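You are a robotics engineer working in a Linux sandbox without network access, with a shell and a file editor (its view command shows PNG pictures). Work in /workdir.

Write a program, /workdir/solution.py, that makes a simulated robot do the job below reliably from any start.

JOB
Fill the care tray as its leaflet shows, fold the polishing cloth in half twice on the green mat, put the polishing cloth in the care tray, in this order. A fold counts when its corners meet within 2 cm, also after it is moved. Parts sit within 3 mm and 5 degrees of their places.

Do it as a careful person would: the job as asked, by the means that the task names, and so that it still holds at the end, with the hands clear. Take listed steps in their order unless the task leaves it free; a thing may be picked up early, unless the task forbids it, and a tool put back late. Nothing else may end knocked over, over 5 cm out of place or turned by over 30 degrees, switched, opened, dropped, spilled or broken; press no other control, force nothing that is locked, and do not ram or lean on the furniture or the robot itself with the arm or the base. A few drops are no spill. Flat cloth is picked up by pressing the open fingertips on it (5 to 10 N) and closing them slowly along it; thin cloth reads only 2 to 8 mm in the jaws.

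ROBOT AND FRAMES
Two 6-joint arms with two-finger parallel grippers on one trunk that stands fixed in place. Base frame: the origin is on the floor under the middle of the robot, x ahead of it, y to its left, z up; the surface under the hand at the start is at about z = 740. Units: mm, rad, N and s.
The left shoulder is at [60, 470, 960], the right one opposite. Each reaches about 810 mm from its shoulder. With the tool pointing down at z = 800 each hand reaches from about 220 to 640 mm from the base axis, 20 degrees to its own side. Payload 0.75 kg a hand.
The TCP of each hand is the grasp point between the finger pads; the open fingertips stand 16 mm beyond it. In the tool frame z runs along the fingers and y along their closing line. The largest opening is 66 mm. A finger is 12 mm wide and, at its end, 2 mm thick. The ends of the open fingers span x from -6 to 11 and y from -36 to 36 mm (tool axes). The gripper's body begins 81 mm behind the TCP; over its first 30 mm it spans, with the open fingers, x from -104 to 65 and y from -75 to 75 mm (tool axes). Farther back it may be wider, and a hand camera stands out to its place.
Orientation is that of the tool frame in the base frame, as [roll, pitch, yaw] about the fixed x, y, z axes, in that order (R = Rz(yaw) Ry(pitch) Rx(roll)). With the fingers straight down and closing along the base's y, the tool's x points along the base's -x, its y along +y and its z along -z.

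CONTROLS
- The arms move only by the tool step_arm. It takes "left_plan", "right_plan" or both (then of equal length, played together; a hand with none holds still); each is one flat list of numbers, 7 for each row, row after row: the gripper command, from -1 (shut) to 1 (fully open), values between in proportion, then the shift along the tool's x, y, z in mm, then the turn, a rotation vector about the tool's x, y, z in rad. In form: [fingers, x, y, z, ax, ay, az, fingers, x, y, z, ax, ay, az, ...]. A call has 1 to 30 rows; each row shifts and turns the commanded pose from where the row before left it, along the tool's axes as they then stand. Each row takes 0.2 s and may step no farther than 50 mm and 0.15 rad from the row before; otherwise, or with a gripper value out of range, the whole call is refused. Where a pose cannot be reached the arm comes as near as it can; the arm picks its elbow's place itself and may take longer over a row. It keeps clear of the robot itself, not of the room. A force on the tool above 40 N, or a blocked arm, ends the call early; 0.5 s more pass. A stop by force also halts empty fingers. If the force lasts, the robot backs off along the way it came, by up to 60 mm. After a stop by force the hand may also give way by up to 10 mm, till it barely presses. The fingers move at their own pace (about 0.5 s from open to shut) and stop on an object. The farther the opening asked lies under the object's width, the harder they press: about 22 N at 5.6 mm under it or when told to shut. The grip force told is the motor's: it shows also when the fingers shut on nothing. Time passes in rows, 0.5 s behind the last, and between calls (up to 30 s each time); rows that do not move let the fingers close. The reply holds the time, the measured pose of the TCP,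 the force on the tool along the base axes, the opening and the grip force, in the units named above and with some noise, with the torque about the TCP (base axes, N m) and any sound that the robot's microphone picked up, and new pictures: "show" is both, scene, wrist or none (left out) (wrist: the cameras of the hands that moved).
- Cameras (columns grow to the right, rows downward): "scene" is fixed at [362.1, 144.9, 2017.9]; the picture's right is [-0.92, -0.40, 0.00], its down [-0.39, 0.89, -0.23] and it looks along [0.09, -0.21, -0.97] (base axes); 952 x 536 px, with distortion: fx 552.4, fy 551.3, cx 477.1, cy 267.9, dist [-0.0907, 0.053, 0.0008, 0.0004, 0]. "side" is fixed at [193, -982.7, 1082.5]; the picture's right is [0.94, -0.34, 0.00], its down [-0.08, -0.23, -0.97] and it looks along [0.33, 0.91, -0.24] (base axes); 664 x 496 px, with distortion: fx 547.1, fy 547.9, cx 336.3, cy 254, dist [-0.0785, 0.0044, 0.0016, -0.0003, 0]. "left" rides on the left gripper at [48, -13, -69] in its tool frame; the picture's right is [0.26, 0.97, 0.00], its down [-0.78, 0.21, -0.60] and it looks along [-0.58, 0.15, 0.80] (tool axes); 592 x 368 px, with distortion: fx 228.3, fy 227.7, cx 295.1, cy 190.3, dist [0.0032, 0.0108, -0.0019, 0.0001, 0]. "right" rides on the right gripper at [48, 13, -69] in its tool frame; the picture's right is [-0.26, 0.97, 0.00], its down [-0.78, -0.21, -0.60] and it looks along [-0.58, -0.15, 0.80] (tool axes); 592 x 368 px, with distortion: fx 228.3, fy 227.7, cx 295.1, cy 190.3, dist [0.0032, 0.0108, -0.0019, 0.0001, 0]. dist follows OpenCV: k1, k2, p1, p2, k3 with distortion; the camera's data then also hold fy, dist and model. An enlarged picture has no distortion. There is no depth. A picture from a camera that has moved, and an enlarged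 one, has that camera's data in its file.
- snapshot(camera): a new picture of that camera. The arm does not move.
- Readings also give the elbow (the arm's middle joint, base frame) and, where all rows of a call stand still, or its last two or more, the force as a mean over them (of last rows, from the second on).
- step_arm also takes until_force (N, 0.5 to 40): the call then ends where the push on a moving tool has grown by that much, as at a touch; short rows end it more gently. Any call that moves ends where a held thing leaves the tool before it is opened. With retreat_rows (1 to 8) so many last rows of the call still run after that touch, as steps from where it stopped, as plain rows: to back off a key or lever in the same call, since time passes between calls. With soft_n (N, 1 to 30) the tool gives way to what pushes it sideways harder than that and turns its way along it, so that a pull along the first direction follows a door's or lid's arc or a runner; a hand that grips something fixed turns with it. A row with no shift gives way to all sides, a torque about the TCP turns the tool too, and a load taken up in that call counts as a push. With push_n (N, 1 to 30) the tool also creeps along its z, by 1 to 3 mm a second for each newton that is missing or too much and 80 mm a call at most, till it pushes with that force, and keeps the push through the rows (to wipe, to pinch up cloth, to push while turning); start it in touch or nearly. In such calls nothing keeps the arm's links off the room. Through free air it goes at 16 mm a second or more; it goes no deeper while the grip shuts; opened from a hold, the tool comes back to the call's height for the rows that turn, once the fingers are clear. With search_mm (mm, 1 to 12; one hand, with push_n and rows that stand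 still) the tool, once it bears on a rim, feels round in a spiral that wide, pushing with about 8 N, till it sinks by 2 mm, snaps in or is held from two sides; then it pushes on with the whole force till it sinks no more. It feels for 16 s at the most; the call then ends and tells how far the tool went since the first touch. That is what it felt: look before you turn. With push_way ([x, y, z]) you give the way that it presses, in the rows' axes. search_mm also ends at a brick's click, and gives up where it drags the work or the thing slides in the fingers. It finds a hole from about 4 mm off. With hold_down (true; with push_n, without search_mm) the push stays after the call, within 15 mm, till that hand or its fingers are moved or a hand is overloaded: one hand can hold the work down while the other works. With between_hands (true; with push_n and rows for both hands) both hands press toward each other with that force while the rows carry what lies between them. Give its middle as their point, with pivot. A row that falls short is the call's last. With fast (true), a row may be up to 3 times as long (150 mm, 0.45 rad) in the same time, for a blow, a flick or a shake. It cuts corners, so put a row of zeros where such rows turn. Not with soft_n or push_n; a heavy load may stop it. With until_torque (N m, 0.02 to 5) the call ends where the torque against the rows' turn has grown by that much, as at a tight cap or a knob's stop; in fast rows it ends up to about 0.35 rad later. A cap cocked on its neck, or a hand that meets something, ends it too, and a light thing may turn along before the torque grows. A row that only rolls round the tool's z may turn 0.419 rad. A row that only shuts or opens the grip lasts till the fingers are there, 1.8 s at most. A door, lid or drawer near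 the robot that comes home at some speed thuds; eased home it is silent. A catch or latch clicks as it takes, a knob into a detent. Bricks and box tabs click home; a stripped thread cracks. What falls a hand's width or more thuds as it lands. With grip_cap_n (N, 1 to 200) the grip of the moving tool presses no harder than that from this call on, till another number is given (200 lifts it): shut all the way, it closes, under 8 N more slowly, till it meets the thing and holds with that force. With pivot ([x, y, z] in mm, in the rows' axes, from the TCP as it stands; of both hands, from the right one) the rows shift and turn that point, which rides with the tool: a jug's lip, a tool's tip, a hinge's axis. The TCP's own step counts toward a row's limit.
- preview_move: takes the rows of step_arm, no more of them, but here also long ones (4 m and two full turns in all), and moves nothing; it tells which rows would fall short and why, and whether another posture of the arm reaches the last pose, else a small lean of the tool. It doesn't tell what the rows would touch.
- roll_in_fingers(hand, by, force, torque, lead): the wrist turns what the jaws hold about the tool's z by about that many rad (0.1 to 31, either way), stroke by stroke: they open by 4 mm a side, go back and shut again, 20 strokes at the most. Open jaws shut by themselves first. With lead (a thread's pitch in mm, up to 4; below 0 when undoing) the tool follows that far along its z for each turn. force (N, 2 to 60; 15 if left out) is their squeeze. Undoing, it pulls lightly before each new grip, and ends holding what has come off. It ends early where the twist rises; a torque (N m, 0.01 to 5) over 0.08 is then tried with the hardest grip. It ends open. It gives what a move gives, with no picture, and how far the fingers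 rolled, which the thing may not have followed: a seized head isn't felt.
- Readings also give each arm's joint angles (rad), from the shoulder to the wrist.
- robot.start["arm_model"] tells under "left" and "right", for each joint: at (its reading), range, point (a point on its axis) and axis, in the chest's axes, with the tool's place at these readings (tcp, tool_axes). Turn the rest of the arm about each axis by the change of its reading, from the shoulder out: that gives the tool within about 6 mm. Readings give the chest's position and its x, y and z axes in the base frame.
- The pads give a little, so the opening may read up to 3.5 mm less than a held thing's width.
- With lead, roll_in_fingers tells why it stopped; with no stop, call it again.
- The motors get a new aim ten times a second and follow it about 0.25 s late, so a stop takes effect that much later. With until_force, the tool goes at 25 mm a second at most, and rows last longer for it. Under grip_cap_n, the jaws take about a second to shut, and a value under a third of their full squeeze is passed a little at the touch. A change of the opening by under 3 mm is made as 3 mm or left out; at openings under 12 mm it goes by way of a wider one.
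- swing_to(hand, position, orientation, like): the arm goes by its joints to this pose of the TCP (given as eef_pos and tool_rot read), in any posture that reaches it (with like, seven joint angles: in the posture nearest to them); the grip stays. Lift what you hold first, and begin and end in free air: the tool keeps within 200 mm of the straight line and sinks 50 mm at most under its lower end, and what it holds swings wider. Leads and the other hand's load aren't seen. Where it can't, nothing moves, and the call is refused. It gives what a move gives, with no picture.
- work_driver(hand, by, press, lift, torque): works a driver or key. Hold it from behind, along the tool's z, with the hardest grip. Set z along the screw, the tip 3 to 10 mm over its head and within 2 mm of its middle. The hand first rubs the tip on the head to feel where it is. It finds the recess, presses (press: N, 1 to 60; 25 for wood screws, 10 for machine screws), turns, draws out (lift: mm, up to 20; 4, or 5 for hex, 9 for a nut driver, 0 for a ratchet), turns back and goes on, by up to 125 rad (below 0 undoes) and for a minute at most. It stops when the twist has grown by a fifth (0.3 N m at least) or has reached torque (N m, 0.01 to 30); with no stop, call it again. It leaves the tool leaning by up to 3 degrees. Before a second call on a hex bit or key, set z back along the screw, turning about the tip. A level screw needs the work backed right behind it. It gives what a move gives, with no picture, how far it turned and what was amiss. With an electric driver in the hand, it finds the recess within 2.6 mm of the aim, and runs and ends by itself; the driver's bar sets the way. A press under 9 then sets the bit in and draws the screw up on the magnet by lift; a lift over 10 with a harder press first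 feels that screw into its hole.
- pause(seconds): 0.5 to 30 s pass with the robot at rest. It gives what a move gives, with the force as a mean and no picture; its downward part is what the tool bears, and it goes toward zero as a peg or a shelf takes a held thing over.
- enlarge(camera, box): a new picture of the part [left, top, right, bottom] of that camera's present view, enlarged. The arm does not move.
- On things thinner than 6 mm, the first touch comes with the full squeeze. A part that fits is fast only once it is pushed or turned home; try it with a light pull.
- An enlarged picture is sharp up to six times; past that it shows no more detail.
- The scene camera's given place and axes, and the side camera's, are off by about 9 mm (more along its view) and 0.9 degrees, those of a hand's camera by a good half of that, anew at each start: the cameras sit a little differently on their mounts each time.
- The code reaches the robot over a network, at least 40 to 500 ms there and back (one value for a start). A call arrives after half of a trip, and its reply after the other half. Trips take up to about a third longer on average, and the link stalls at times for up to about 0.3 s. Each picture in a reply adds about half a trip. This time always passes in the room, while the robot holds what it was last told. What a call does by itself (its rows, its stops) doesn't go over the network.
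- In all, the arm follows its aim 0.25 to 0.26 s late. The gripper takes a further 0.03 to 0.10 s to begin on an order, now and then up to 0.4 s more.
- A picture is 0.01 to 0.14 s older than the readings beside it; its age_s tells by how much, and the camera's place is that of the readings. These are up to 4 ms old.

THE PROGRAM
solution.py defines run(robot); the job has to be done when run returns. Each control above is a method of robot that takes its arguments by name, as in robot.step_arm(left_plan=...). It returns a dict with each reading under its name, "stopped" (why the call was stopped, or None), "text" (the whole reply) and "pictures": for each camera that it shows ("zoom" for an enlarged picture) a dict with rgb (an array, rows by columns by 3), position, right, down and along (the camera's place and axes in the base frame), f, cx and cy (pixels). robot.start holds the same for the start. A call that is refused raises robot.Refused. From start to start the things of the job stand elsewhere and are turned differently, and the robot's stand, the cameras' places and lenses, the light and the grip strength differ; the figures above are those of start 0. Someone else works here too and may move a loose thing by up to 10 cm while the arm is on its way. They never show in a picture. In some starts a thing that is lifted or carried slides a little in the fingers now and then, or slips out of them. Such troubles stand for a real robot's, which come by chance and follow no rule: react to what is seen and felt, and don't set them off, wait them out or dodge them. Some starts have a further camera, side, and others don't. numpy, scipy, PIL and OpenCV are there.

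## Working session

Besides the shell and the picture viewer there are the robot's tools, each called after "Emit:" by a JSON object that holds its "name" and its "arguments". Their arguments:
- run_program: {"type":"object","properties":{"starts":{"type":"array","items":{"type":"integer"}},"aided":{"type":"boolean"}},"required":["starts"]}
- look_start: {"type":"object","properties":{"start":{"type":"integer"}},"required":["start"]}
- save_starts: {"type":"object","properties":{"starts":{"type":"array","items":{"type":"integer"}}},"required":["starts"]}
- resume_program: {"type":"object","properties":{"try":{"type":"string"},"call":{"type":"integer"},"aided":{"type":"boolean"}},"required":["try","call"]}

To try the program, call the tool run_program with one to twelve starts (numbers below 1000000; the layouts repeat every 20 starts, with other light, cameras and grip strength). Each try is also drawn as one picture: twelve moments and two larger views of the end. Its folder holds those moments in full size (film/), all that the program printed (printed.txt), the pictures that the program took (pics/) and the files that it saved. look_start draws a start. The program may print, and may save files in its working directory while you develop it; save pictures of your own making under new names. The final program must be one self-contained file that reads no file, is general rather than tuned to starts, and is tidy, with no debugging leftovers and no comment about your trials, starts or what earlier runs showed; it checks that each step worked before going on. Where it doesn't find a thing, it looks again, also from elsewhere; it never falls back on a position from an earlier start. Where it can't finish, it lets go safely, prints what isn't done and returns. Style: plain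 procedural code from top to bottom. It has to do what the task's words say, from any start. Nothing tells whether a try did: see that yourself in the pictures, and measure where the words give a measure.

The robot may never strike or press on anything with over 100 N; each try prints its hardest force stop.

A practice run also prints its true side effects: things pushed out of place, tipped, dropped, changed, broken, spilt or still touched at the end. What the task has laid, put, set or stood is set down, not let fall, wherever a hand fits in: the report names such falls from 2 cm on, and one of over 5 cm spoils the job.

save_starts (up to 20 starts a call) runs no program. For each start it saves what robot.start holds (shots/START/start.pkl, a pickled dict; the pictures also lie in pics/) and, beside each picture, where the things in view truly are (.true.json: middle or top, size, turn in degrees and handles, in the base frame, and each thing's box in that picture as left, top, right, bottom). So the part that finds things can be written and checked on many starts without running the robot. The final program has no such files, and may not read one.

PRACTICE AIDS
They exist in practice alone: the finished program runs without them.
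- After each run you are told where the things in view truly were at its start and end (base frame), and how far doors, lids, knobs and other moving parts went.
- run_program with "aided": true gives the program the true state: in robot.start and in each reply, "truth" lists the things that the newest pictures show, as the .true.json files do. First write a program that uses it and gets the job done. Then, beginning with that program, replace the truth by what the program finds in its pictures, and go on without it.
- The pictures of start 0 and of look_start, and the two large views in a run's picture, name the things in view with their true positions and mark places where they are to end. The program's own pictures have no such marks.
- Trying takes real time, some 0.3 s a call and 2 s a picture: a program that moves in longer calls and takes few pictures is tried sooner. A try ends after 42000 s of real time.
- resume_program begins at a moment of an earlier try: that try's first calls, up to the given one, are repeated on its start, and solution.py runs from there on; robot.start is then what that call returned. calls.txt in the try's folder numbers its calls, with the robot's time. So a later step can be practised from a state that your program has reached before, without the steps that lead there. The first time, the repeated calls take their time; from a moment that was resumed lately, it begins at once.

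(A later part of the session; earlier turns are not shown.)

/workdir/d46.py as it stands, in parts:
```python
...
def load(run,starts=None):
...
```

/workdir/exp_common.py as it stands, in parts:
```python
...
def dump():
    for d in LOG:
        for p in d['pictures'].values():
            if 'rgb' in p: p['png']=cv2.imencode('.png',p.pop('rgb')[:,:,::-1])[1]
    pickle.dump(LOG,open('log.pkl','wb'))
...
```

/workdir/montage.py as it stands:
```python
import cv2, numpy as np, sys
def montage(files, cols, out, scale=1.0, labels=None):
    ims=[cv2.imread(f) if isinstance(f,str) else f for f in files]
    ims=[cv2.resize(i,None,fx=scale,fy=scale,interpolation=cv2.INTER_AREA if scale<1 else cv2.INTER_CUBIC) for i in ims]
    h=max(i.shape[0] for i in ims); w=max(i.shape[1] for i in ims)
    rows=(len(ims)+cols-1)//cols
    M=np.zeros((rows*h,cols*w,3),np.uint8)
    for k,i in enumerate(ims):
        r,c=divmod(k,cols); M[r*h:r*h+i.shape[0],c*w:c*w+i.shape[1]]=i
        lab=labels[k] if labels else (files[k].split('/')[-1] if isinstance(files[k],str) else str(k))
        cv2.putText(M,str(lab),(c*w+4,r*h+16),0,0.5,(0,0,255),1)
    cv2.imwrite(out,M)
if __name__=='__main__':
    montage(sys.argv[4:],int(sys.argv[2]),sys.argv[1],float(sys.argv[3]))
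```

```bash
cd /workdir; cat s7_run.py; echo ------; cat r1.py; echo ------; cat r2.py; echo -----; cat devhook.py; echo ----; cat final.py; echo ----; cat dd2.py; echo ---; cat mkck.py; echo ---; cat d54.py; cat tt.sh nn.sh build.sh
```

```text
# ---------------------------------------------------------------- the job

def persist(w, step, *arguments, tries=8):
    """Repeat a step after each setback, that often at the most."""
    for attempt in range(tries):
        try:
            for hand in HANDS if attempt else ():
                rise(w, hand, 130)
            return step(w, *arguments)
        except Setback as setback:
            print(f"Trying again: {setback}.")
            note('SETBACK', setback, len(w.robot.log))
    raise Stuck(f"a step failed {tries} times")


def clear_hands(w):
    """Set down what a hand still holds, and take both hands away."""
    for hand in HANDS:
        name = w.arms[hand].holds
        if name:
            set_down(w, hand, standing_places(name, relay_spot(w, name)))
        park(w, hand)


def run(robot):
    w = begin(robot)
    steps = [("finding the mat and the tray", survey)]
    steps += [(f"putting the {name} in the tray", bring_to_tray, name) for name in PARTS]
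    steps += [("checking the filled tray", check_tray),
              ("folding the cloth once", change_cloth, fold_first, "flat", "folded once"),
              ("folding it a second time", change_cloth, fold_second, "folded once", "folded twice"),
              ("squaring its corners", square_cloth),
              ("putting it in the tray", change_cloth, stow_cloth, "folded twice", "in the tray")]
    for index, (_, *step) in enumerate(steps):
        try:
            persist(w, *step)
        except (Stuck, robot.Refused) as trouble:
            print(f"Stopped: {trouble}. Not done: {', '.join(step[0] for step in steps[index:])}.")
            try:
                persist(w, clear_hands, tries=3)
            except (Stuck, robot.Refused) as trouble:
                print(f"The hands could not be taken away: {trouble}.")
            return
    print("The parts and the folded cloth are in the tray.")
------

_begin, _persist = begin, persist
def begin(robot):
    w = _begin(robot); m = _truth(robot.start).get('green mat_top'); w.true_mat = m['top'] if m else None; w.step_no = 0
    return w
def persist(w, step, *arguments, **kw):
    _persist(w, step, *arguments, **kw); w.step_no += 1; _save(w, f'step{w.step_no}')
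------

# parts only, with drops made on purpose to test the recovery
_begin, _persist, _play, _take = begin, persist, play, take
def begin(robot):
    w = _begin(robot); m = _truth(robot.start).get('green mat_top'); w.true_mat = m['top'] if m else None; w.step_no = 0
    w.rng = np.random.default_rng(int(abs(robot.start['right_eef_pos'][0]) * 1000 + abs(robot.start['left_eef_pos'][2]) * 10)); w.fresh = None; w.dropped = []
    return w
def persist(w, step, *arguments, **kw):
    if step in (change_cloth, square_cloth): return
    _persist(w, step, *arguments, **kw); w.step_no += 1; _save(w, f'step{w.step_no}')
def take(w, hand, name, held):
    _take(w, hand, name, held); w.fresh = hand
def play(w, tracks, gaps=None, **options):
    hand, w.fresh = getattr(w, 'fresh', None), None
    if hand in tracks and w.arms[hand].holds and len(tracks[hand]) > 9 and len(w.dropped) < 6 and w.dropped.count(w.arms[hand].holds) < 2 and w.rng.random() < 0.36:
        n = int(w.rng.integers(4, min(13, len(tracks[hand]) - 4))); w.dropped.append(w.arms[hand].holds)
        note('DROP', w.arms[hand].holds, hand, 'row', n, (tracks[hand][n + 1] @ w.arms[hand].held)[:3, 3].round(), len(w.robot.log))
        track = tracks[hand][:n + 3]
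        return _play(w, {hand: track + track[-1:] * 4}, {hand: [0] * (n - 1) + [min(OPEN, w.arms[hand].load + 9)] * 4 + [0] * 4})
    return _play(w, tracks, gaps, **options)
-----


# ================================================================ development only
import pickle as _pickle, time as _time, traceback as _tb
np.set_printoptions(precision=2, suppress=True, linewidth=170)
import builtins as _b
def note(*a): _b.print(*a, file=open('notes.txt', 'a'))
class _Logger:
    def __init__(s, robot):
        s._r = robot; s.start = robot.start; s.Refused = robot.Refused; s.log = [('start', {}, s._pack(robot.start))]
    def _pack(s, r):
        d = dict(r); d['pictures'] = {}
        for c, p in (r.get('pictures') or {}).items():
            p = dict(p); p['png'] = cv2.imencode('.png', p.pop('rgb')[:, :, ::-1], [cv2.IMWRITE_PNG_COMPRESSION, 1])[1]; d['pictures'][c] = p
        return d
    def __getattr__(s, name):
        def f(**kw):
            r = getattr(s._r, name)(**kw)
            if r.get('stopped') and 'as was asked' not in r['stopped']: note('   !!', len(s.log), r['stopped'][:110])
            s.log.append((name, kw, s._pack(r))); return r
        return f
def _truth(r): return {t['name'].replace('touch up ', '').replace('filler ', '') + ('_top' if 'top' in t else ''): t for t in r.get('truth', [])}
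_run = run
def run(robot):
    if getattr(robot, 'replaying', False) is True: return _run(robot)
    lg = _Logger(robot); t = _time.process_time()
    try: _run(lg)
    except Exception: _tb.print_exc()
    finally:
        _pickle.dump(lg.log, open('log.pkl', 'wb')); print('cpu', round(_time.process_time() - t, 1))
def _save(w, name):
    d = dict(vars(w)); n = len(w.robot.log) - 1 + getattr(w, 'calls0', 0); d.pop('robot'); d.pop('reading'); d['calls0'] = n
    _pickle.dump(d, open(f'ckpt_{name}.pkl', 'wb')); note('checkpoint', name, 'after call', n)
def _load(robot, run, name):
    import glob
    w = SimpleNamespace(**_pickle.load(open(glob.glob(f'/workdir/runs/{run}/ckpt_{name}.pkl')[0], 'rb')))
    w.robot, w.reading = robot, robot.start
    for a in w.arms.values(): vars(a).setdefault('holds', None); vars(a).setdefault('held', None); vars(a).setdefault('load', 0.0); vars(a).setdefault('barred', []); vars(a).setdefault('trail', [])
    vars(w).setdefault('scooped_again', False); vars(w).setdefault('casts', {}); vars(w).setdefault('misses', [])
    return w
def _snap(w, cam='scene', around=None):
    if around is None: return call(w, 'snapshot', camera=cam)
    v = make_view(w.sidepic, cam) if cam == 'side' else w.lenses[cam]
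    v.pose = v.told
    px = project(v, around); size = np.array(v.rgb.shape[1::-1]); half = size / 2 * np.clip((np.ptp(px, axis=0) / size).max(), 1 / 6, 0.9)
    mid = np.clip((px.min(0) + px.max(0)) / 2, half, size - half)
    return call(w, 'enlarge', camera=cam, box=[float(x) for x in np.r_[mid - half, mid + half]])
def _state(w, hands=HANDS):
    return ' '.join(f"{h[0]}: p{true_pose(w, h)[:3, 3].round(1)} F{np.array(w.reading[h + '_force'])} gap {w.reading[h + '_finger_gap']} {w.reading[h + '_finger_force']}" for h in hands)
def _mine(w, r, p):
    m = _truth(r).get('green mat_top'); w.true_mat = m['top'] if m else w.true_mat
    return carry(mat_pose(w), np.array(p, float) - w.true_mat + [0, 0, 2])
def _corners(w, tag=''):
    r = _snap(w, 'scene', carry(mat_pose(w), oblong((0, -100, 0), (200, 330), 2)[:, 0])); c = _truth(r).get('polishing cloth')
    if c is None: note(tag, 'cloth not seen'); return None
    C = _mine(w, r, c['own_corners']); w.hull = _mine(w, r, c['corners']); note(tag, C.round().astype(int).tolist(), 'hull', w.hull[:, :2].round().astype(int).tolist(), c['top_z'], c['lies_open']); return C
def _side(w):
    if w.sidepic is not None: _snap(w, 'side', carry(mat_pose(w), oblong((0, -100, 50), (200, 200), 2)[:, 0]))

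def _last_truth(w):
    for _, _, r in w.robot.log[::-1]:
        if r.get('pictures'): return r
def _judge(w, tag, snap=False):
    if 'truth' not in w.robot.start: return
    if snap: _snap(w, 'scene', carry(mat_pose(w), oblong((0, 0, 0), (200, 220), 2)[:, 0]))
    r = _last_truth(w); c = _truth(r).get('polishing cloth')
    if c is None: note(tag, 'cloth not seen'); return
    C = _mine(w, r, c['own_corners']); d = lambda a, b: (C[a] - C[b]).round().astype(int).tolist(); n = lambda a, b: round(float(np.linalg.norm(C[a] - C[b])))
    if tag == 'FOLD1': note(tag, 'gaps', n(0, 3), n(1, 2), d(0, 3), d(1, 2), 'top', c['top_z'])
    else: note(tag, 'worst', max(n(a, b) for a in range(4) for b in range(a)), 'from FR: NR', d(1, 2), 'NL', d(0, 2), 'FL', d(3, 2), 'top', c['top_z'])
    if tag == 'BAY': note('   hull in bay', (carry(np.linalg.inv(tray_pose(w)), _mine(w, r, c['corners']))[:, :2] - BAY_MIDDLE).round().tolist())
def _hang(w):
    if 'truth' not in w.robot.start: return
    r = _snap(w, 'scene', carry(mat_pose(w), oblong((0, 0, 80), (200, 220), 2)[:, 0])); c = _truth(r).get('polishing cloth')
    if c is None: return
    C = _mine(w, r, c['own_corners']); note('   HANG near, far', [round(true_pose(w, h)[2, 3] - C[k, 2]) for h, k in (('left', 0), ('left', 3), ('right', 1), ('right', 2))])
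def _fake(w):
    w.seated = list(PARTS); w.parts = {n: hole_pose(w, n) for n in PARTS}
    for _, _, r in w.robot.log:
        m = _truth(r).get('green mat_top')
        if m: w.true_mat = m['top']

def _film(w, hand):
    if not getattr(w, 'film', False): return
    p = true_pose(w, hand)[:3, 3]; note('   film', _state(w, [hand]))
    _snap(w, 'side', np.array([p + (x, y, z) for x in (-110, 110) for y in (-60, 60) for z in (min(-90, 730 - p[2]), 50)])); _snap(w, hand); _judge(w, '   now')
def _sidepic(w):
    import json
    d = json.load(open('/workdir/runs/033_start12/pics/000_side.json')); L = _pickle.load(open('/workdir/runs/033_start12/log.pkl', 'rb'))
    p = dict(L[0][2]['pictures']['side']); p['rgb'] = cv2.imdecode(p['png'], 1); w.sidepic = p; w.film = True

def _start_no():
    import os
    return int(os.getcwd().split('start')[-1].split('_')[0])
def _own(w):
    r = _snap(w, 'scene', carry(mat_pose(w), oblong((-60, 0, 0), (140, 200), 2)[:, 0])); c = _truth(r).get('polishing cloth')
    return _mine(w, r, c['own_corners'])

def _close0(w, hand):
    if getattr(w, 'close', False): look(w, hand, carry(true_pose(w, hand), [(x, y, 0) for x in (-25, 25) for y in (-45, 45)]))

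_PEEKS = []
def _peek(w, hand, edge, inward, v):
    _PEEKS.append((edge, inward, v.pose, v.focal, v.centre, v.rgb, v.hidden, w.casts[hand])); _pickle.dump(_PEEKS, open('peeks.pkl', 'wb'))
def _shot(w, hand):
    look(w, hand, carry(true_pose(w, hand), [(x, y, z) for x in (-25, 25) for y in (-70, 70) for z in (-10, 40)]))
def _limit(w):
    T = _truth(w.robot.start); m = w.true_mat; lim = 99
    for n, t in T.items():
        if n in PARTS and t['centre'][0] < m[0] + 25 + max(0, 467 - m[0]) - 30 + t['size'][0] / 2: lim = min(lim, t['centre'][1] - t['size'][0] / 2 - 5 - (m[1] + 150))
    w.pull_limit = lim; note('pull limit', lim)

_RIDGES = []
def _ridge(w, hand):
    v = look(w, hand, carry(true_pose(w, hand), [(x, y, 0) for x in (-10, 35) for y in (-30, 30)]))
    _RIDGES.append((hand, true_pose(w, hand), v.pose, v.focal, v.centre, cv2.imencode('.png', v.rgb)[1], np.packbits(v.hidden), w.casts[hand])); _pickle.dump(_RIDGES, open('ridges.pkl', 'wb'))

_CORN = []
def _keep_corner(w, v, corner, tag):
    r = _last_truth(w); c = _truth(r).get('polishing cloth') if r else None
    C = carry(np.linalg.inv(corner), _mine(w, r, c['own_corners'])) if c else None
    _CORN.append(dict(tag=tag, kind='y90', corner=corner, pose=v.pose, focal=v.focal, centre=v.centre, png=cv2.imencode('.png', v.rgb)[1], hidden=np.packbits(v.hidden), cast=w.casts[v.name], C=C))
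    _pickle.dump(_CORN, open('corn.pkl', 'wb'))
    if c: note('   corner', C[:, :2].round().astype(int).tolist())

if '_close' not in globals(): _close = _close0

class _Hybrid:
    """Replays the logged replies of calls first+1..last, then hands over to the robot."""
    def __init__(s, robot, run, first, last):
        L = _pickle.load(open(f'/workdir/runs/{run}/log.pkl', 'rb')); s._r, s.Refused, s.log = robot, robot.Refused, robot.log
        un = lambda r: dict(r, pictures={c: dict(p, rgb=cv2.imdecode(p['png'], 1)[:, :, ::-1]) for c, p in r['pictures'].items()})
        s.todo = [(n, un(r)) for n, _, r in L[first + 1:last + 1]]; s.start = dict(un(L[first][2]), truth=L[0][2].get('truth', []))
    def __getattr__(s, name):
        def f(**kw):
            if s.todo:
                n, r = s.todo.pop(0); assert n == name, (n, name); return r
            return getattr(s._r, name)(**kw)
        return f
def _hybrid(robot, run, step):
    import re as _re
    w = _load(robot, run, step); L = _pickle.load(open(f'/workdir/runs/{run}/log.pkl', 'rb'))
    last = min(range(w.calls0, len(L)), key=lambda k: abs(L[k][2].get('time_s', -1e9) - robot.start['time_s'])); note('hybrid', w.calls0, last)
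    w.robot = _Hybrid(robot, run, w.calls0, last); w.reading = next(L[k][2] for k in range(w.calls0, 0, -1) if 'left_eef_pos' in L[k][2])
    return w
----
# build the clean program
import glob,re,py_compile,sys
src=''.join(open(f).read() for f in sorted(glob.glob('/workdir/s[0-8]_*.py')))
out=[l for l in src.split('\n') if not (re.match(r'\s*(note\(|_[a-z]\w*(\(| = ))',l) or l.endswith('# DEV'))]
src=re.sub(r'\n{4,}','\n\n\n','\n'.join(out)).rstrip()+'\n'
dst=sys.argv[1] if len(sys.argv)>1 else '/workdir/solution.py'
open(dst,'w').write(src); py_compile.compile(dst,doraise=True)
import ast,builtins
tree=ast.parse(src); top={n.name for n in tree.body if isinstance(n,(ast.FunctionDef,ast.ClassDef))}|{x.id for n in tree.body if isinstance(n,ast.Assign) for t in n.targets for x in ast.walk(t) if isinstance(x,ast.Name)}|{(a.asname or a.name) for n in tree.body if isinstance(n,(ast.Import,ast.ImportFrom)) for a in n.names}
used={x.id for x in ast.walk(tree) if isinstance(x,ast.Name) and isinstance(x.ctx,ast.Load)}
print('unused top:',sorted(top-used-{'run'}))
for f in tree.body:
    if isinstance(f,ast.FunctionDef):
        st={x.id for x in ast.walk(f) if isinstance(x,ast.Name) and isinstance(x.ctx,ast.Store)}|{a.arg for x in ast.walk(f) if isinstance(x,ast.arguments) for a in x.args+x.kwonlyargs+[y for y in (x.vararg,x.kwarg) if y]}|{x.name for x in ast.walk(f) if isinstance(x,(ast.FunctionDef,ast.ExceptHandler)) and x is not f and x.name}
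        ld={x.id for x in ast.walk(f) if isinstance(x,ast.Name) and isinstance(x.ctx,ast.Load)}
        if ld-st-top-set(dir(builtins)): print('UNDEFINED',f.name,ld-st-top-set(dir(builtins)))
        if st-ld-{'_'}: print('unused',f.name,st-ld-{'_'})
print(len(src.split('\n')),'lines; longest',max(map(len,src.split('\n'))))
----
import pickle,glob,sys,numpy as np,cv2
from montage import montage
np.set_printoptions(precision=2,suppress=True,linewidth=200)
exec(''.join(open(f).read() for f in sorted(glob.glob('s[0-8]_*.py'))))
note=print; _state=lambda *a:''
def unpack(r):
    r=dict(r); r['pictures']={c:dict(p,rgb=cv2.imdecode(p['png'],1)[:,:,::-1]) for c,p in r['pictures'].items()}; return r
def world(d,ck):
    L=pickle.load(open(f'runs/{d}/log.pkl','rb')); w=SimpleNamespace(**pickle.load(open(f'runs/{d}/ckpt_{ck}.pkl','rb'))); w.reading=[r for n,kw,r in L[:w.calls0+1] if 'left_eef_pos' in r][-1]; return L,w
def at(w,L,k):
    "make the next look() return call k"
    w.reading=[r for n,kw,r in L[:k] if 'left_eef_pos' in r][-1]; w.robot=SimpleNamespace(enlarge=lambda **kw:unpack(L[k][2]),snapshot=lambda **kw:unpack(L[k][2]),log=[])
def truth(r): return {t['name'].replace('touch up ','').replace('filler ','')+('_top' if 'top' in t else ''):t for t in r.get('truth',[])}
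def draw(w,view,name,pose,im=None,col=(0,0,255)):
    im=view.rgb[:,:,::-1].copy() if im is None else im
    for p in project(view,carry(pose,visible_outline(w,view,name,pose)[:,0])): cv2.circle(im,tuple(int(v) for v in p),1,col,-1)
    return im
---
# mkck.py RUN_START call : replay a run offline up to that call and save the world as ckpt_at.pkl
import pickle,sys,numpy as np,cv2
d=sys.argv[1]; src=open(f'runs/{d}/solution.py').read(); G={}; exec(src[:src.index('_begin, _persist')],G)
L=pickle.load(open(f'runs/{d}/log.pkl','rb'))
K=int(sys.argv[2]) if sys.argv[2].isdigit() else max(i for i,(n,kw,r) in enumerate(L) if n=='step_arm' and len(kw.get('right_plan',[]))==28 and abs(kw['right_plan'][-7]-(64/66-1))<1e-6)-2
def unpack(r):
    r=dict(r); r['pictures']={c:dict(p,rgb=cv2.imdecode(p['png'],1)[:,:,::-1]) for c,p in r['pictures'].items()}; return r
class Done(BaseException): pass
W=[]
class R:
    Refused=type('Refused',(Exception,),{}); start=unpack(L[0][2]); log=[0]
    def __getattr__(s,n):
        def f(**kw):
            k=len(s.log)
            if k>K:
                w=dict(vars(W[0])); w.pop('robot'); w.pop('reading'); w['calls0']=K; w['true_mat']=next(t['top'] for t in L[0][2]['truth'] if t['name']=='green mat'); w['step_no']=0
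                pickle.dump(w,open(f'runs/{d}/ckpt_at.pkl','wb')); print(d,'saved at',K); sys.stdout.flush(); import os; os._exit(0)
            assert L[k][0]==n,(k,n,L[k][0]); s.log.append(0); return unpack(L[k][2])
        return f
for n in ('note','_state','_close','_judge'): G[n]=lambda *a:''
G['_hang']=lambda w:w.robot.enlarge()
b=G['begin']; G['begin']=lambda r:(W.append(b(r)),W[0])[1]
G['run'](R())
---
import pickle,sys,cv2,numpy as np
from montage import montage
L=pickle.load(open(f'runs/{sys.argv[1]}/log.pkl','rb')); ims=[]
a,b=int(sys.argv[2]),int(sys.argv[3])
for k in range(a,b+1):
    n,kw,r=L[k]
    for c,p in r['pictures'].items():
        im=cv2.resize(cv2.imdecode(p['png'],1),(420,260),interpolation=cv2.INTER_AREA); cv2.putText(im,f"call {k} {kw.get('camera')}",(30,14),0,.5,(0,0,255),1); ims.append(im)
    if len(sys.argv)>4 and n=='step_arm': print(k,[round(x) for x in r['right_eef_pos']],r['right_force'],r['right_finger_gap'],(r['stopped'] or '')[:60], r['text'][r['text'].find('sound'):][:60] if 'sound' in r['text'] else '')
montage(ims,3,'v/a.png')
#!/bin/bash
# compact whole-job summary
cd /workdir; n=$(ls runs | tail -1 | cut -d_ -f1); for d in runs/${1:-$n}_*; do
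echo -n "${d##*start} seat$(grep -c 'checkpoint step[2-8] ' $d/notes.txt) "
grep -E 'FOLD|swept|lifted|BAY|SETBACK|overhang|layers|limit|!! short' $d/notes.txt | sed -E 's/ top [0-9.]+//; s/from FR: //; s/swept \[ *(\S+) +(\S+) *\].*/sw\2/; s/(FOLD1) gaps ([0-9]+ [0-9]+).*/F1 \2/; s/, /,/g; s/carry: lean ([0-9]+).0 overhang/| oh/; s/lifted /l/; s/SETBACK the /!/; s/SETBACK /!/; s/worst //; s/layers.*shift (\[.*\]) apart/sh\1 ap/; s/!! [0-9]+ stopped.*limit.*/FORCE/; s/!! short.*/SHORT/; s/FOLD2/F2/; s/N[RL] |FL //g' | tr '\n' ' ' | tr -s ' '; grep -E "Error|Stopped|could not" $d/printed.txt | cut -c1-120 | tr '\n' ' '; echo; done
#!/bin/bash
# notes of the newest run (all its starts), filtered by an optional pattern
cd /workdir; n=$(ls runs | tail -1 | cut -d_ -f1); for d in runs/${2:-$n}_*; do echo "== $d"; grep -E "${1:-.}" $d/notes.txt | cut -c1-190; grep -E "Error|Stuck|Setback|not done" $d/printed.txt | cut -c1-160; done
#!/bin/bash
cd /workdir; cat s[0-8]_*.py "$@" devhook.py > solution.py; python3 -m py_compile solution.py
```

```bash
cd /workdir; python3 final.py; ls runs | tail -9; for s in 460 483 487; do echo == $s; grep -nE "DROP|SETBACK|hunt|seen" runs/105_start$s/notes.txt | tail -40 | cut -c1-150; cat runs/105_start$s/printed.txt | tail -12; done
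```

```text
unused top: []
1994 lines; longest 172
104_start474
105_start460
105_start465
105_start481
105_start482
105_start483
105_start487
105_start488
105_start493
== 460
203:   hunt right white pen [ 425.95 -536.89  740.1 ] 0.21 [   0.02    1.      0.    485.15 -427.74  752.59]
204:   hunt right white pen [ 427.34 -256.89  740.1 ] 0.24 [  -0.01   -1.     -0.    484.69 -352.49  752.58]
205:   hunt right white pen [ 705.94 -538.29  740.1 ] 0.27 [  -1.      0.01    0.    621.61 -515.99  752.6 ]
206:SETBACK the white pen seems to be out of reach 333
208:   seen white stick 0.79 [ 0.01 -0.21 -0.01]
209:   seen beech stick 0.81 [-0.02 -0.25 -0.01]
210:   seen white pen 0.29 [-0.21 -0.29 -0.  ]
211:   hunt white pen [ 478.14 -424.8   752.6 ] 0.45 [   0.     -0.      1.    380.6  -345.55  762.11]
212:   hunt white pen [ 425.95 -536.91  740.11] 0.31 [  -1.      0.01   -0.    566.84 -513.96  752.61]
213:   hunt white pen [ 427.35 -256.91  740.11] 0.43 [   0.     -0.      1.    380.75 -345.67  762.11]
214:   hunt white pen [ 705.95 -538.31  740.11] 0.43 [   1.      0.     -0.    562.93 -513.98  752.61]
215:   hunt white pen [ 707.35 -258.31  740.11] 0.32 [ -0.    -0.     1.   550.17 197.06 743.67]
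216:   hunt white pen [428.75  23.09 740.11] 0.3 [ -0.    -0.     1.   519.87  83.3  740.09]
217:   hunt white pen [708.75  21.69 740.11] 0.39 [ -0.     0.     1.   620.51 100.95 740.1 ]
218:   hunt white pen [430.15 303.08 740.11] 0.47 [ -1.    -0.    -0.   591.99 349.09 748.6 ]
219:   hunt white pen [710.15 301.68 740.11] 0.41 [ -1.     0.     0.   795.29 350.15 748.61]
220:   hunt left white pen [591.99 349.09 748.6 ] 0.29 [ -0.    -0.     1.   548.28 111.27 743.65]
221:   hunt right white pen [ 478.14 -424.8   752.6 ] 0.33 [  -0.01   -1.     -0.    655.17 -422.47  752.63]
222:   hunt right white pen [ 425.95 -536.91  740.11] 0.22 [   0.02    1.     -0.    484.94 -427.57  752.59]
223:   hunt right white pen [ 427.35 -256.91  740.11] 0.17 [   0.01    1.     -0.    484.12 -470.75  752.62]
224:   hunt right white pen [ 705.95 -538.31  740.11] 0.29 [  -1.      0.01    0.    620.87 -516.4   752.61]
226:SETBACK the white pen is not where it was 362
228:   seen white stick 0.81 [-0.03 -0.46 -0.01]
229:   seen beech stick 0.87 [-0.17 -0.5  -0.01]
230:   seen white pen 0.29 [ 0.13 -0.03 -0.01]
231:   hunt white pen [591.99 349.09 748.6 ] 0.46 [ -0.    -1.    -0.   503.35 439.43 748.62]
232:   hunt white pen [710.16 301.66 740.12] 0.42 [ -1.     0.    -0.   795.14 349.96 748.62]
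233:   hunt white pen [430.17 303.07 740.12] 0.45 [ -0.    -1.    -0.   503.33 439.46 748.62]
234:   hunt white pen [708.76  21.67 740.12] 0.39 [ -0.     0.     1.   620.14 100.18 740.11]
235:   hunt white pen [428.76  23.07 740.12] 0.34 [  0.25   0.97   0.   520.75  39.34 748.62]
236:   hunt white pen [ 707.35 -258.33  740.12] 0.32 [  -0.13   -0.99    0.    792.03 -109.14  748.65]
237:   hunt white pen [ 427.36 -256.92  740.12] 0.44 [   0.     -0.      1.    380.54 -345.73  762.12]
238:   hunt white pen [ 705.95 -538.33  740.12] 0.43 [   1.      0.     -0.    563.25 -513.96  752.62]
239:   hunt white pen [ 425.95 -536.92  740.12] 0.31 [  -1.      0.01   -0.    566.96 -513.96  752.62]
240:   hunt left white pen [503.35 439.43 748.62] 0.25 [ -0.    -0.     1.   548.77 194.7  743.66]
241:   hunt left white pen [591.99 349.09 748.6 ] 0.25 [ -0.    -0.     1.   548.93 116.06 743.61]
242:   hunt left white pen [710.16 301.66 740.12] 0.41 [ -0.    -0.     1.   548.16 118.36 743.6 ]
243:   hunt left white pen [430.17 303.07 740.12] 0.16 [  1.    -0.01   0.   476.68 349.43 748.63]
244:   hunt left white pen [708.76  21.67 740.12] 0.3 [ -0.    -0.     1.   547.08 197.17 743.65]
246:SETBACK the white pen is not where it was 393
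Trying again: the oil bottle slipped out of the left hand.
Trying again: the white pen slipped out of the left hand.
Trying again: the white pen seems to be out of reach.
Trying again: the white pen seems to be out of reach.
Trying again: the white pen seems to be out of reach.
Trying again: the white pen seems to be out of reach.
Trying again: the white pen seems to be out of reach.
Trying again: the white pen is not where it was.
Trying again: the white pen is not where it was.
Stopped: a step failed 8 times. Not done: putting the white pen in the tray, putting the beech stick in the tray, putting the white stick in the tray, checking the filled tray, folding the cloth once, folding it a second time, squaring its corners, putting it in the tray.
cpu 147.8
== 483
187:   hunt right beech pen [ 655.23 -106.88  739.66] 0.37 [  -0.18   -0.98    0.    647.77 -130.6   748.13]
188:   hunt left beech pen [376.61 174.5  739.66] 0.22 [ -0.87  -0.5    0.   498.17 303.13 748.16]
189:SETBACK the beech pen seems to be out of reach 301
191:   seen white stick 0.81 [ 0.12 -0.04 -0.  ]
192:   seen beech stick 0.87 [ 0.05 -0.01 -0.  ]
193:   seen white pen 0.77 [ 0.07 -0.13 -0.  ]
194:   seen beech pen 0.32 [178.02 586.94 -27.13]
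195:   hunt beech pen [ 320.35 -319.44  770.16] 0.37 [  -0.97    0.25   -0.    393.95 -188.55  770.15]
196:   hunt beech pen [ 373.83 -385.52  739.66] 0.34 [   0.     -0.      1.    318.6  -245.78  761.66]
197:   hunt beech pen [ 375.22 -105.52  739.66] 0.32 [  -0.     -1.     -0.    305.99 -102.34  748.17]
198:   hunt beech pen [ 653.83 -386.91  739.66] 0.31 [  -0.     -1.      0.    646.31 -527.17  748.17]
199:   hunt beech pen [ 655.22 -106.91  739.66] 0.35 [  0.03   1.     0.   723.98  -3.38 748.16]
200:   hunt beech pen [376.61 174.47 739.66] 0.37 [ -0.24   0.97  -0.   443.95 182.18 748.15]
201:   hunt beech pen [656.61 173.08 739.66] 0.46 [  0.02   1.     0.   725.1   37.55 748.16]
202:   hunt beech pen [378.   454.47 739.66] 0.32 [  0.5   -0.87  -0.   384.46 329.6  748.16]
203:   hunt beech pen [658.   453.08 739.66] 0.34 [ -1.     0.02  -0.   541.7  488.85 748.16]
204:   hunt left beech pen [725.1   37.55 748.16] 0.28 [ -0.    -0.     1.   497.25 268.81 743.03]
205:   hunt right beech pen [ 320.35 -319.44  770.16] 0.3 [  -0.      1.      0.    307.11 -429.68  748.17]
206:   hunt right beech pen [ 373.83 -385.52  739.66] 0.34 [  -0.01    1.     -0.    308.19 -438.94  747.66]
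207:   hunt right beech pen [ 375.22 -105.52  739.66] 0.62 [  -0.35   -0.94    0.    387.29 -177.66  769.66]
208:SETBACK the beech pen seems to be out of reach 325
210:   seen white stick 0.85 [ 0.08 -0.18 -0.  ]
211:   seen beech stick 0.85 [ 0.06 -0.12 -0.  ]
212:   seen white pen 0.79 [ 0.07 -0.21  0.  ]
213:   seen beech pen 0.36 [ 2.64 -0.68 -0.01]
214:   hunt beech pen [ 387.29 -177.66  769.66] 0.42 [   0.     -0.      1.    321.73 -178.15  761.67]
215:   hunt beech pen [ 375.21 -105.55  739.67] 0.32 [   0.     -1.     -0.    305.42 -102.46  748.18]
216:   hunt beech pen [ 373.81 -385.54  739.67] 0.35 [   0.     -0.      1.    318.19 -246.02  761.67]
217:   hunt beech pen [ 655.21 -106.95  739.67] 0.35 [  0.03   1.     0.   724.06  -2.63 748.17]
218:   hunt beech pen [ 653.81 -386.94  739.67] 0.32 [  -0.     -1.      0.    646.3  -527.05  748.18]
219:   hunt beech pen [376.61 174.45 739.67] 0.37 [  0.27  -0.96   0.   402.05 337.37 748.17]
220:   hunt beech pen [656.61 173.05 739.67] 0.46 [  0.02   1.    -0.   725.08  37.9  748.17]
221:   hunt beech pen [378.01 454.45 739.67] 0.32 [ -1.    -0.01   0.   541.62 481.64 748.16]
222:   hunt beech pen [658.01 453.05 739.67] 0.34 [ -1.     0.02   0.   541.83 488.68 748.17]
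223:   hunt left beech pen [725.08  37.9  748.17] 0.25 [  0.    -0.     1.   496.89 269.79 743.03]
224:   hunt right beech pen [ 387.29 -177.66  769.66] 0.43 [  -0.34   -0.94   -0.    386.4  -176.87  770.19]
225:   hunt right beech pen [ 375.21 -105.55  739.67] 0.36 [  -0.45   -0.89    0.    394.73 -181.28  769.69]
226:   hunt right beech pen [ 373.81 -385.54  739.67] 0.27 [   0.3     0.95    0.    336.9  -324.49  770.19]
227:   hunt right beech pen [ 655.21 -106.95  739.67] 0.44 [  -0.23    0.97   -0.    651.6  -271.06  748.17]
228:SETBACK the beech pen seems to be out of reach 352
Trying again: the polish tin slipped out of the right hand.
Trying again: the beech pen slipped out of the left hand.
Trying again: the beech pen slipped out of the right hand.
Trying again: the beech pen is not where it was.
Trying again: the beech pen is not where it was.
Trying again: the beech pen seems to be out of reach.
Trying again: the beech pen seems to be out of reach.
Trying again: the beech pen seems to be out of reach.
Trying again: the beech pen seems to be out of reach.
Stopped: a step failed 8 times. Not done: putting the beech pen in the tray, putting the white pen in the tray, putting the beech stick in the tray, putting the white stick in the tray, checking the filled tray, folding the cloth once, folding it a second time, squaring its corners, putting it in the tray.
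cpu 129.7
== 487
141:   seen oil bottle 0.73 [ 0.05  0.17 -0.01]
142:   seen wax brush 0.74 [ 0.09  0.13 -0.  ]
143:   seen polish tin 0.21 [-0.02  0.04 -0.  ]
144:   hunt polish tin [251.75 104.01 768.36] 0.35 [  1.    -0.03  -0.   251.13 -19.75 768.38]
145:   hunt polish tin [337.22 173.88 739.27] 0.27 [  1.    -0.01   0.   252.31 180.5  768.36]
146:   hunt polish tin [ 335.2  -106.11  739.27] 0.35 [  1.    -0.04  -0.   251.   -20.14 768.38]
147:   hunt polish tin [339.25 453.87 739.27] 0.24 [  0.51  -0.86  -0.   399.7  347.17 764.76]
148:   hunt polish tin [617.22 171.86 739.27] 0.3 [ -0.96  -0.27   0.   686.36  85.27 764.77]
149:   hunt polish tin [ 615.19 -108.13  739.27] 0.34 [  0.12  -0.99  -0.   560.9  -65.99 768.37]
150:   hunt polish tin [ 333.18 -386.1   739.27] 0.27 [  -0.     -0.      1.    398.03 -343.68  743.27]
151:   hunt polish tin [619.24 451.85 739.27] 0.21 [ -0.15  -0.99  -0.   628.93 527.95 764.77]
152:   hunt polish tin [ 613.17 -388.13  739.27] 0.24 [   0.      0.      1.    544.2  -337.91  743.26]
153:   hunt right polish tin [251.   -20.14 768.38] 0.43 [   0.99    0.11    0.    365.74 -125.18  768.37]
154:   hunt left polish tin [251.75 104.01 768.36] 0.36 [  0.99   0.12   0.   267.37 199.7  768.35]
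155:   hunt left polish tin [337.22 173.88 739.27] 0.47 [  0.    -1.    -0.   276.55 214.93 768.4 ]
156:   hunt right polish tin [ 335.2  -106.11  739.27] 0.46 [   1.      0.04    0.    380.76 -128.01  768.37]
157:   hunt left polish tin [339.25 453.87 739.27] 0.21 [  0.27   0.96   0.   417.48 494.56 764.77]
159:SETBACK the polish tin is not where it was 248
161:   seen white stick 0.81 [0.19 0.1  0.  ]
162:   seen beech stick 0.85 [0.08 0.13 0.  ]
163:   seen white pen 0.74 [ 0.05  0.04 -0.  ]
164:   seen beech pen 0.62 [ 0.11  0.11 -0.  ]
165:   seen oil bottle 0.68 [ 0.09  0.11 -0.01]
166:   seen wax brush 0.72 [-0.07 -0.02 -0.  ]
167:   seen polish tin 0.24 [-0.02  1.32  0.02]
168:   hunt polish tin [251.   -20.14 768.38] 0.33 [   1.      0.02    0.    355.57 -120.59  768.37]
169:   hunt polish tin [ 335.19 -106.12  739.27] 0.32 [   0.99    0.15    0.    359.42 -124.3   768.37]
170:   hunt polish tin [337.21 173.87 739.27] 0.26 [  1.    -0.01   0.   252.42 180.56 768.37]
171:   hunt polish tin [ 615.18 -108.15  739.27] 0.33 [  0.12  -0.99   0.   561.22 -66.   768.37]
172:   hunt polish tin [ 333.16 -386.12  739.27] 0.28 [  -1.      0.02   -0.    413.75 -339.08  768.78]
173:   hunt polish tin [617.2  171.85 739.27] 0.32 [ -0.96  -0.28   0.   686.17  85.21 764.78]
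174:   hunt polish tin [339.23 453.86 739.27] 0.24 [  0.5   -0.87  -0.   400.59 347.96 764.77]
175:   hunt polish tin [ 613.16 -388.14  739.27] 0.23 [   0.      0.      1.    544.15 -338.08  743.27]
176:   hunt polish tin [619.22 451.84 739.27] 0.2 [ -0.07  -1.    -0.   626.88 527.42 764.78]
177:   hunt right polish tin [561.22 -66.   768.37] 0.39 [   0.99    0.15    0.    402.72 -124.62  768.4 ]
178:   hunt right polish tin [251.   -20.14 768.38] 0.5 [   1.      0.01   -0.    379.12 -121.64  768.33]
179:   hunt right polish tin [ 335.19 -106.12  739.27] 0.45 [   1.      0.01    0.    390.37 -127.62  768.38]
180:   hunt left polish tin [337.21 173.87 739.27] 0.48 [  0.01  -1.    -0.   276.83 214.78 768.4 ]
181:   hunt right polish tin [ 615.18 -108.15  739.27] 0.38 [   1.      0.08    0.    540.5  -104.7   768.37]
183:SETBACK the polish tin is not where it was 279
Trying again: the polish tin slipped out of the left hand.
Trying again: the polish tin is not where it was.
Trying again: the polish tin is not where it was.
Trying again: the polish tin is not where it was.
Trying again: the polish tin is not where it was.
Trying again: the polish tin is not where it was.
Trying again: the polish tin is not where it was.
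Trying again: the polish tin is not where it was.
Stopped: a step failed 8 times. Not done: putting the polish tin in the tray, putting the wax brush in the tray, putting the oil bottle in the tray, putting the beech pen in the tray, putting the white pen in the tray, putting the beech stick in the tray, putting the white stick in the tray, checking the filled tray, folding the cloth once, folding it a second time, squaring its corners, putting it in the tray.
cpu 174.9
```

```bash
cd /workdir; cat > d86.py <<'E'
import pickle,sys,cv2,numpy as np
from montage import montage
ims=[]
for d,k0 in (('105_start460',195),('105_start483',184),('105_start487',59)):
    L=pickle.load(open(f'runs/{d}/log.pkl','rb')); n=0
    for k in range(k0,len(L)):
        nm,kw,r=L[k]
        for c,p in r['pictures'].items():
            if kw.get('camera')=='scene':
                n+=1
                if n in (2,3):
                    im=cv2.imdecode(p['png'],1); cv2.putText(im,f"{d} call {k} {kw.get('camera')}",(30,14),0,.5,(0,0,255),1); ims.append(cv2.resize(im,(800,450)))
        if n>=3: break
montage(ims,2,'v/a.png')
E
python3 d86.py
```

```text
(no output)
```

View /workdir/v/a.png

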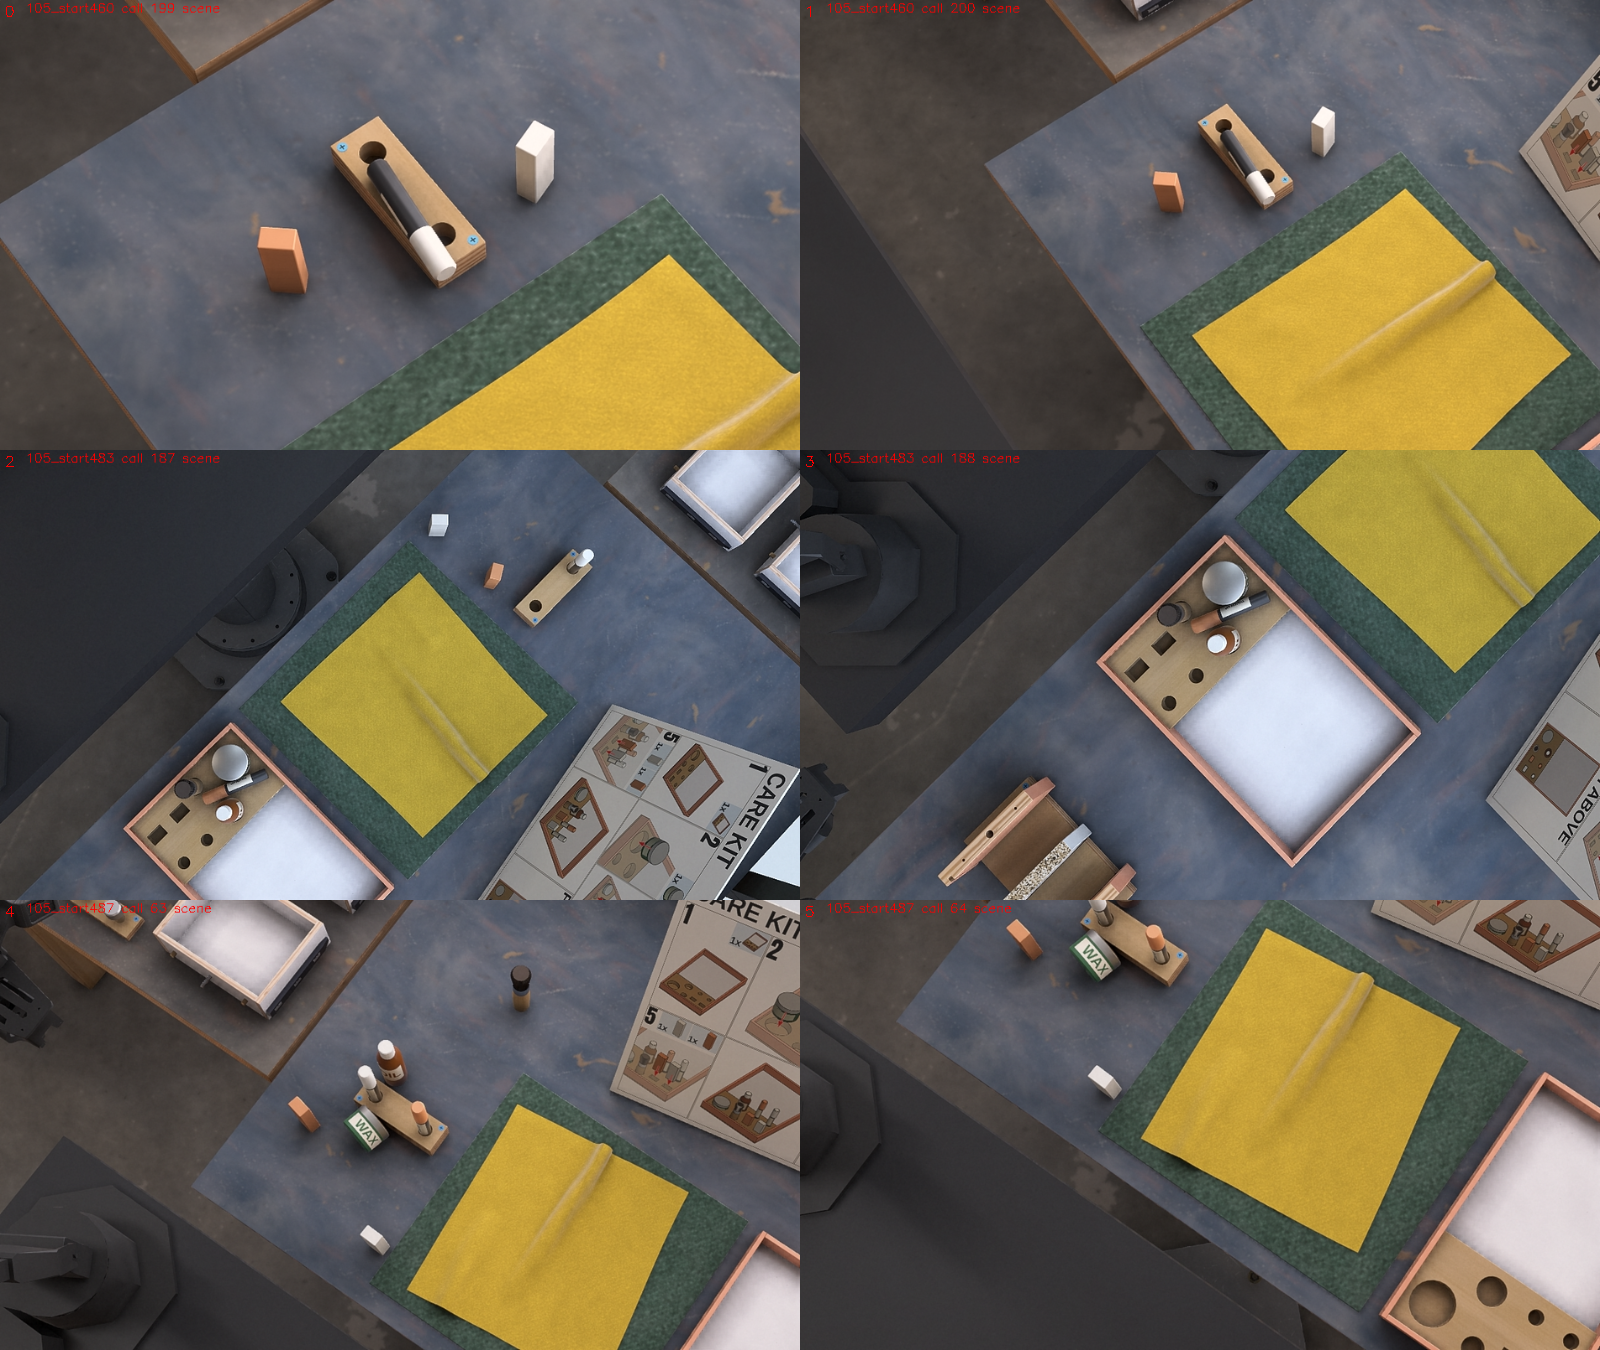

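```bash
cd /workdir
cat > d87.py <<'E'
# replay a run offline and dump every scene search made by hunt
import pickle,sys,numpy as np,cv2,inspect
d=sys.argv[1]; src=open(f'runs/{d}/solution.py').read(); G={}; exec(src[:src.index('# ================================================================ development only')],G)
L=pickle.load(open(f'runs/{d}/log.pkl','rb'))
def unpack(r):
    r=dict(r); r['pictures']={c:dict(p,rgb=cv2.imdecode(p['png'],1)[:,:,::-1]) for c,p in r['pictures'].items()}; return r
OUT=[]
def done():
    back=next(r for n,kw,r in L[1:] if n=='snapshot' and kw['camera']=='scene')
    pickle.dump((back,OUT),open(f'v/hs_{d}.pkl','wb')); print(d,len(OUT)); sys.stdout.flush(); import os; os._exit(0)
class R:
    Refused=type('Refused',(Exception,),{}); start=unpack(L[0][2]); log=[0]
    def __getattr__(s,n):
        def f(**kw):
            k=len(s.log)
            if k>=len(L): done()
            assert L[k][0]==n,(k,n,L[k][0]); s.log.append(0); return unpack(L[k][2])
        return f
for n in ('note','_state','_close','_judge','_save','print'): G[n]=lambda *a:''
G['_truth']=lambda r:{t['name'].replace('touch up ', '').replace('filler ', '') + ('_top' if 'top' in t else ''): t for t in r.get('truth', [])}
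s0=G['search']; H=[0]; h0=G['hunt']
def hunt(w,name):
    H[0]+=1
    if len(OUT)>70: done()
    return h0(w,name)
def search(w,view,name,guesses,reach):
    r=s0(w,view,name,guesses,reach)
    if inspect.stack()[1].function=='hunt' and view.name=='scene':
        k=len(w.robot.log)-1; st={a:b for a,b in vars(w).items() if a not in('robot','reading','lenses')}
        OUT.append(dict(hunt=H[0],k=k,w=pickle.dumps(st),reply=L[k][2],name=name,guesses=guesses,reach=reach,old=r))
    return r
G['search']=search; G['hunt']=hunt
G['run'](R()); done()
E
(for s in 460 465 481 482; do python3 d87.py 105_start$s; done) > v/d87a.txt 2>&1 &
(for s in 483 487 488 493; do python3 d87.py 105_start$s; done) > v/d87b.txt 2>&1; wait; cat v/d87a.txt v/d87b.txt | cut -c1-200
```

```text
105_start460 64
105_start465 1
105_start481 7
105_start482 6
105_start483 56
105_start487 63
105_start488 6
105_start493 5
```

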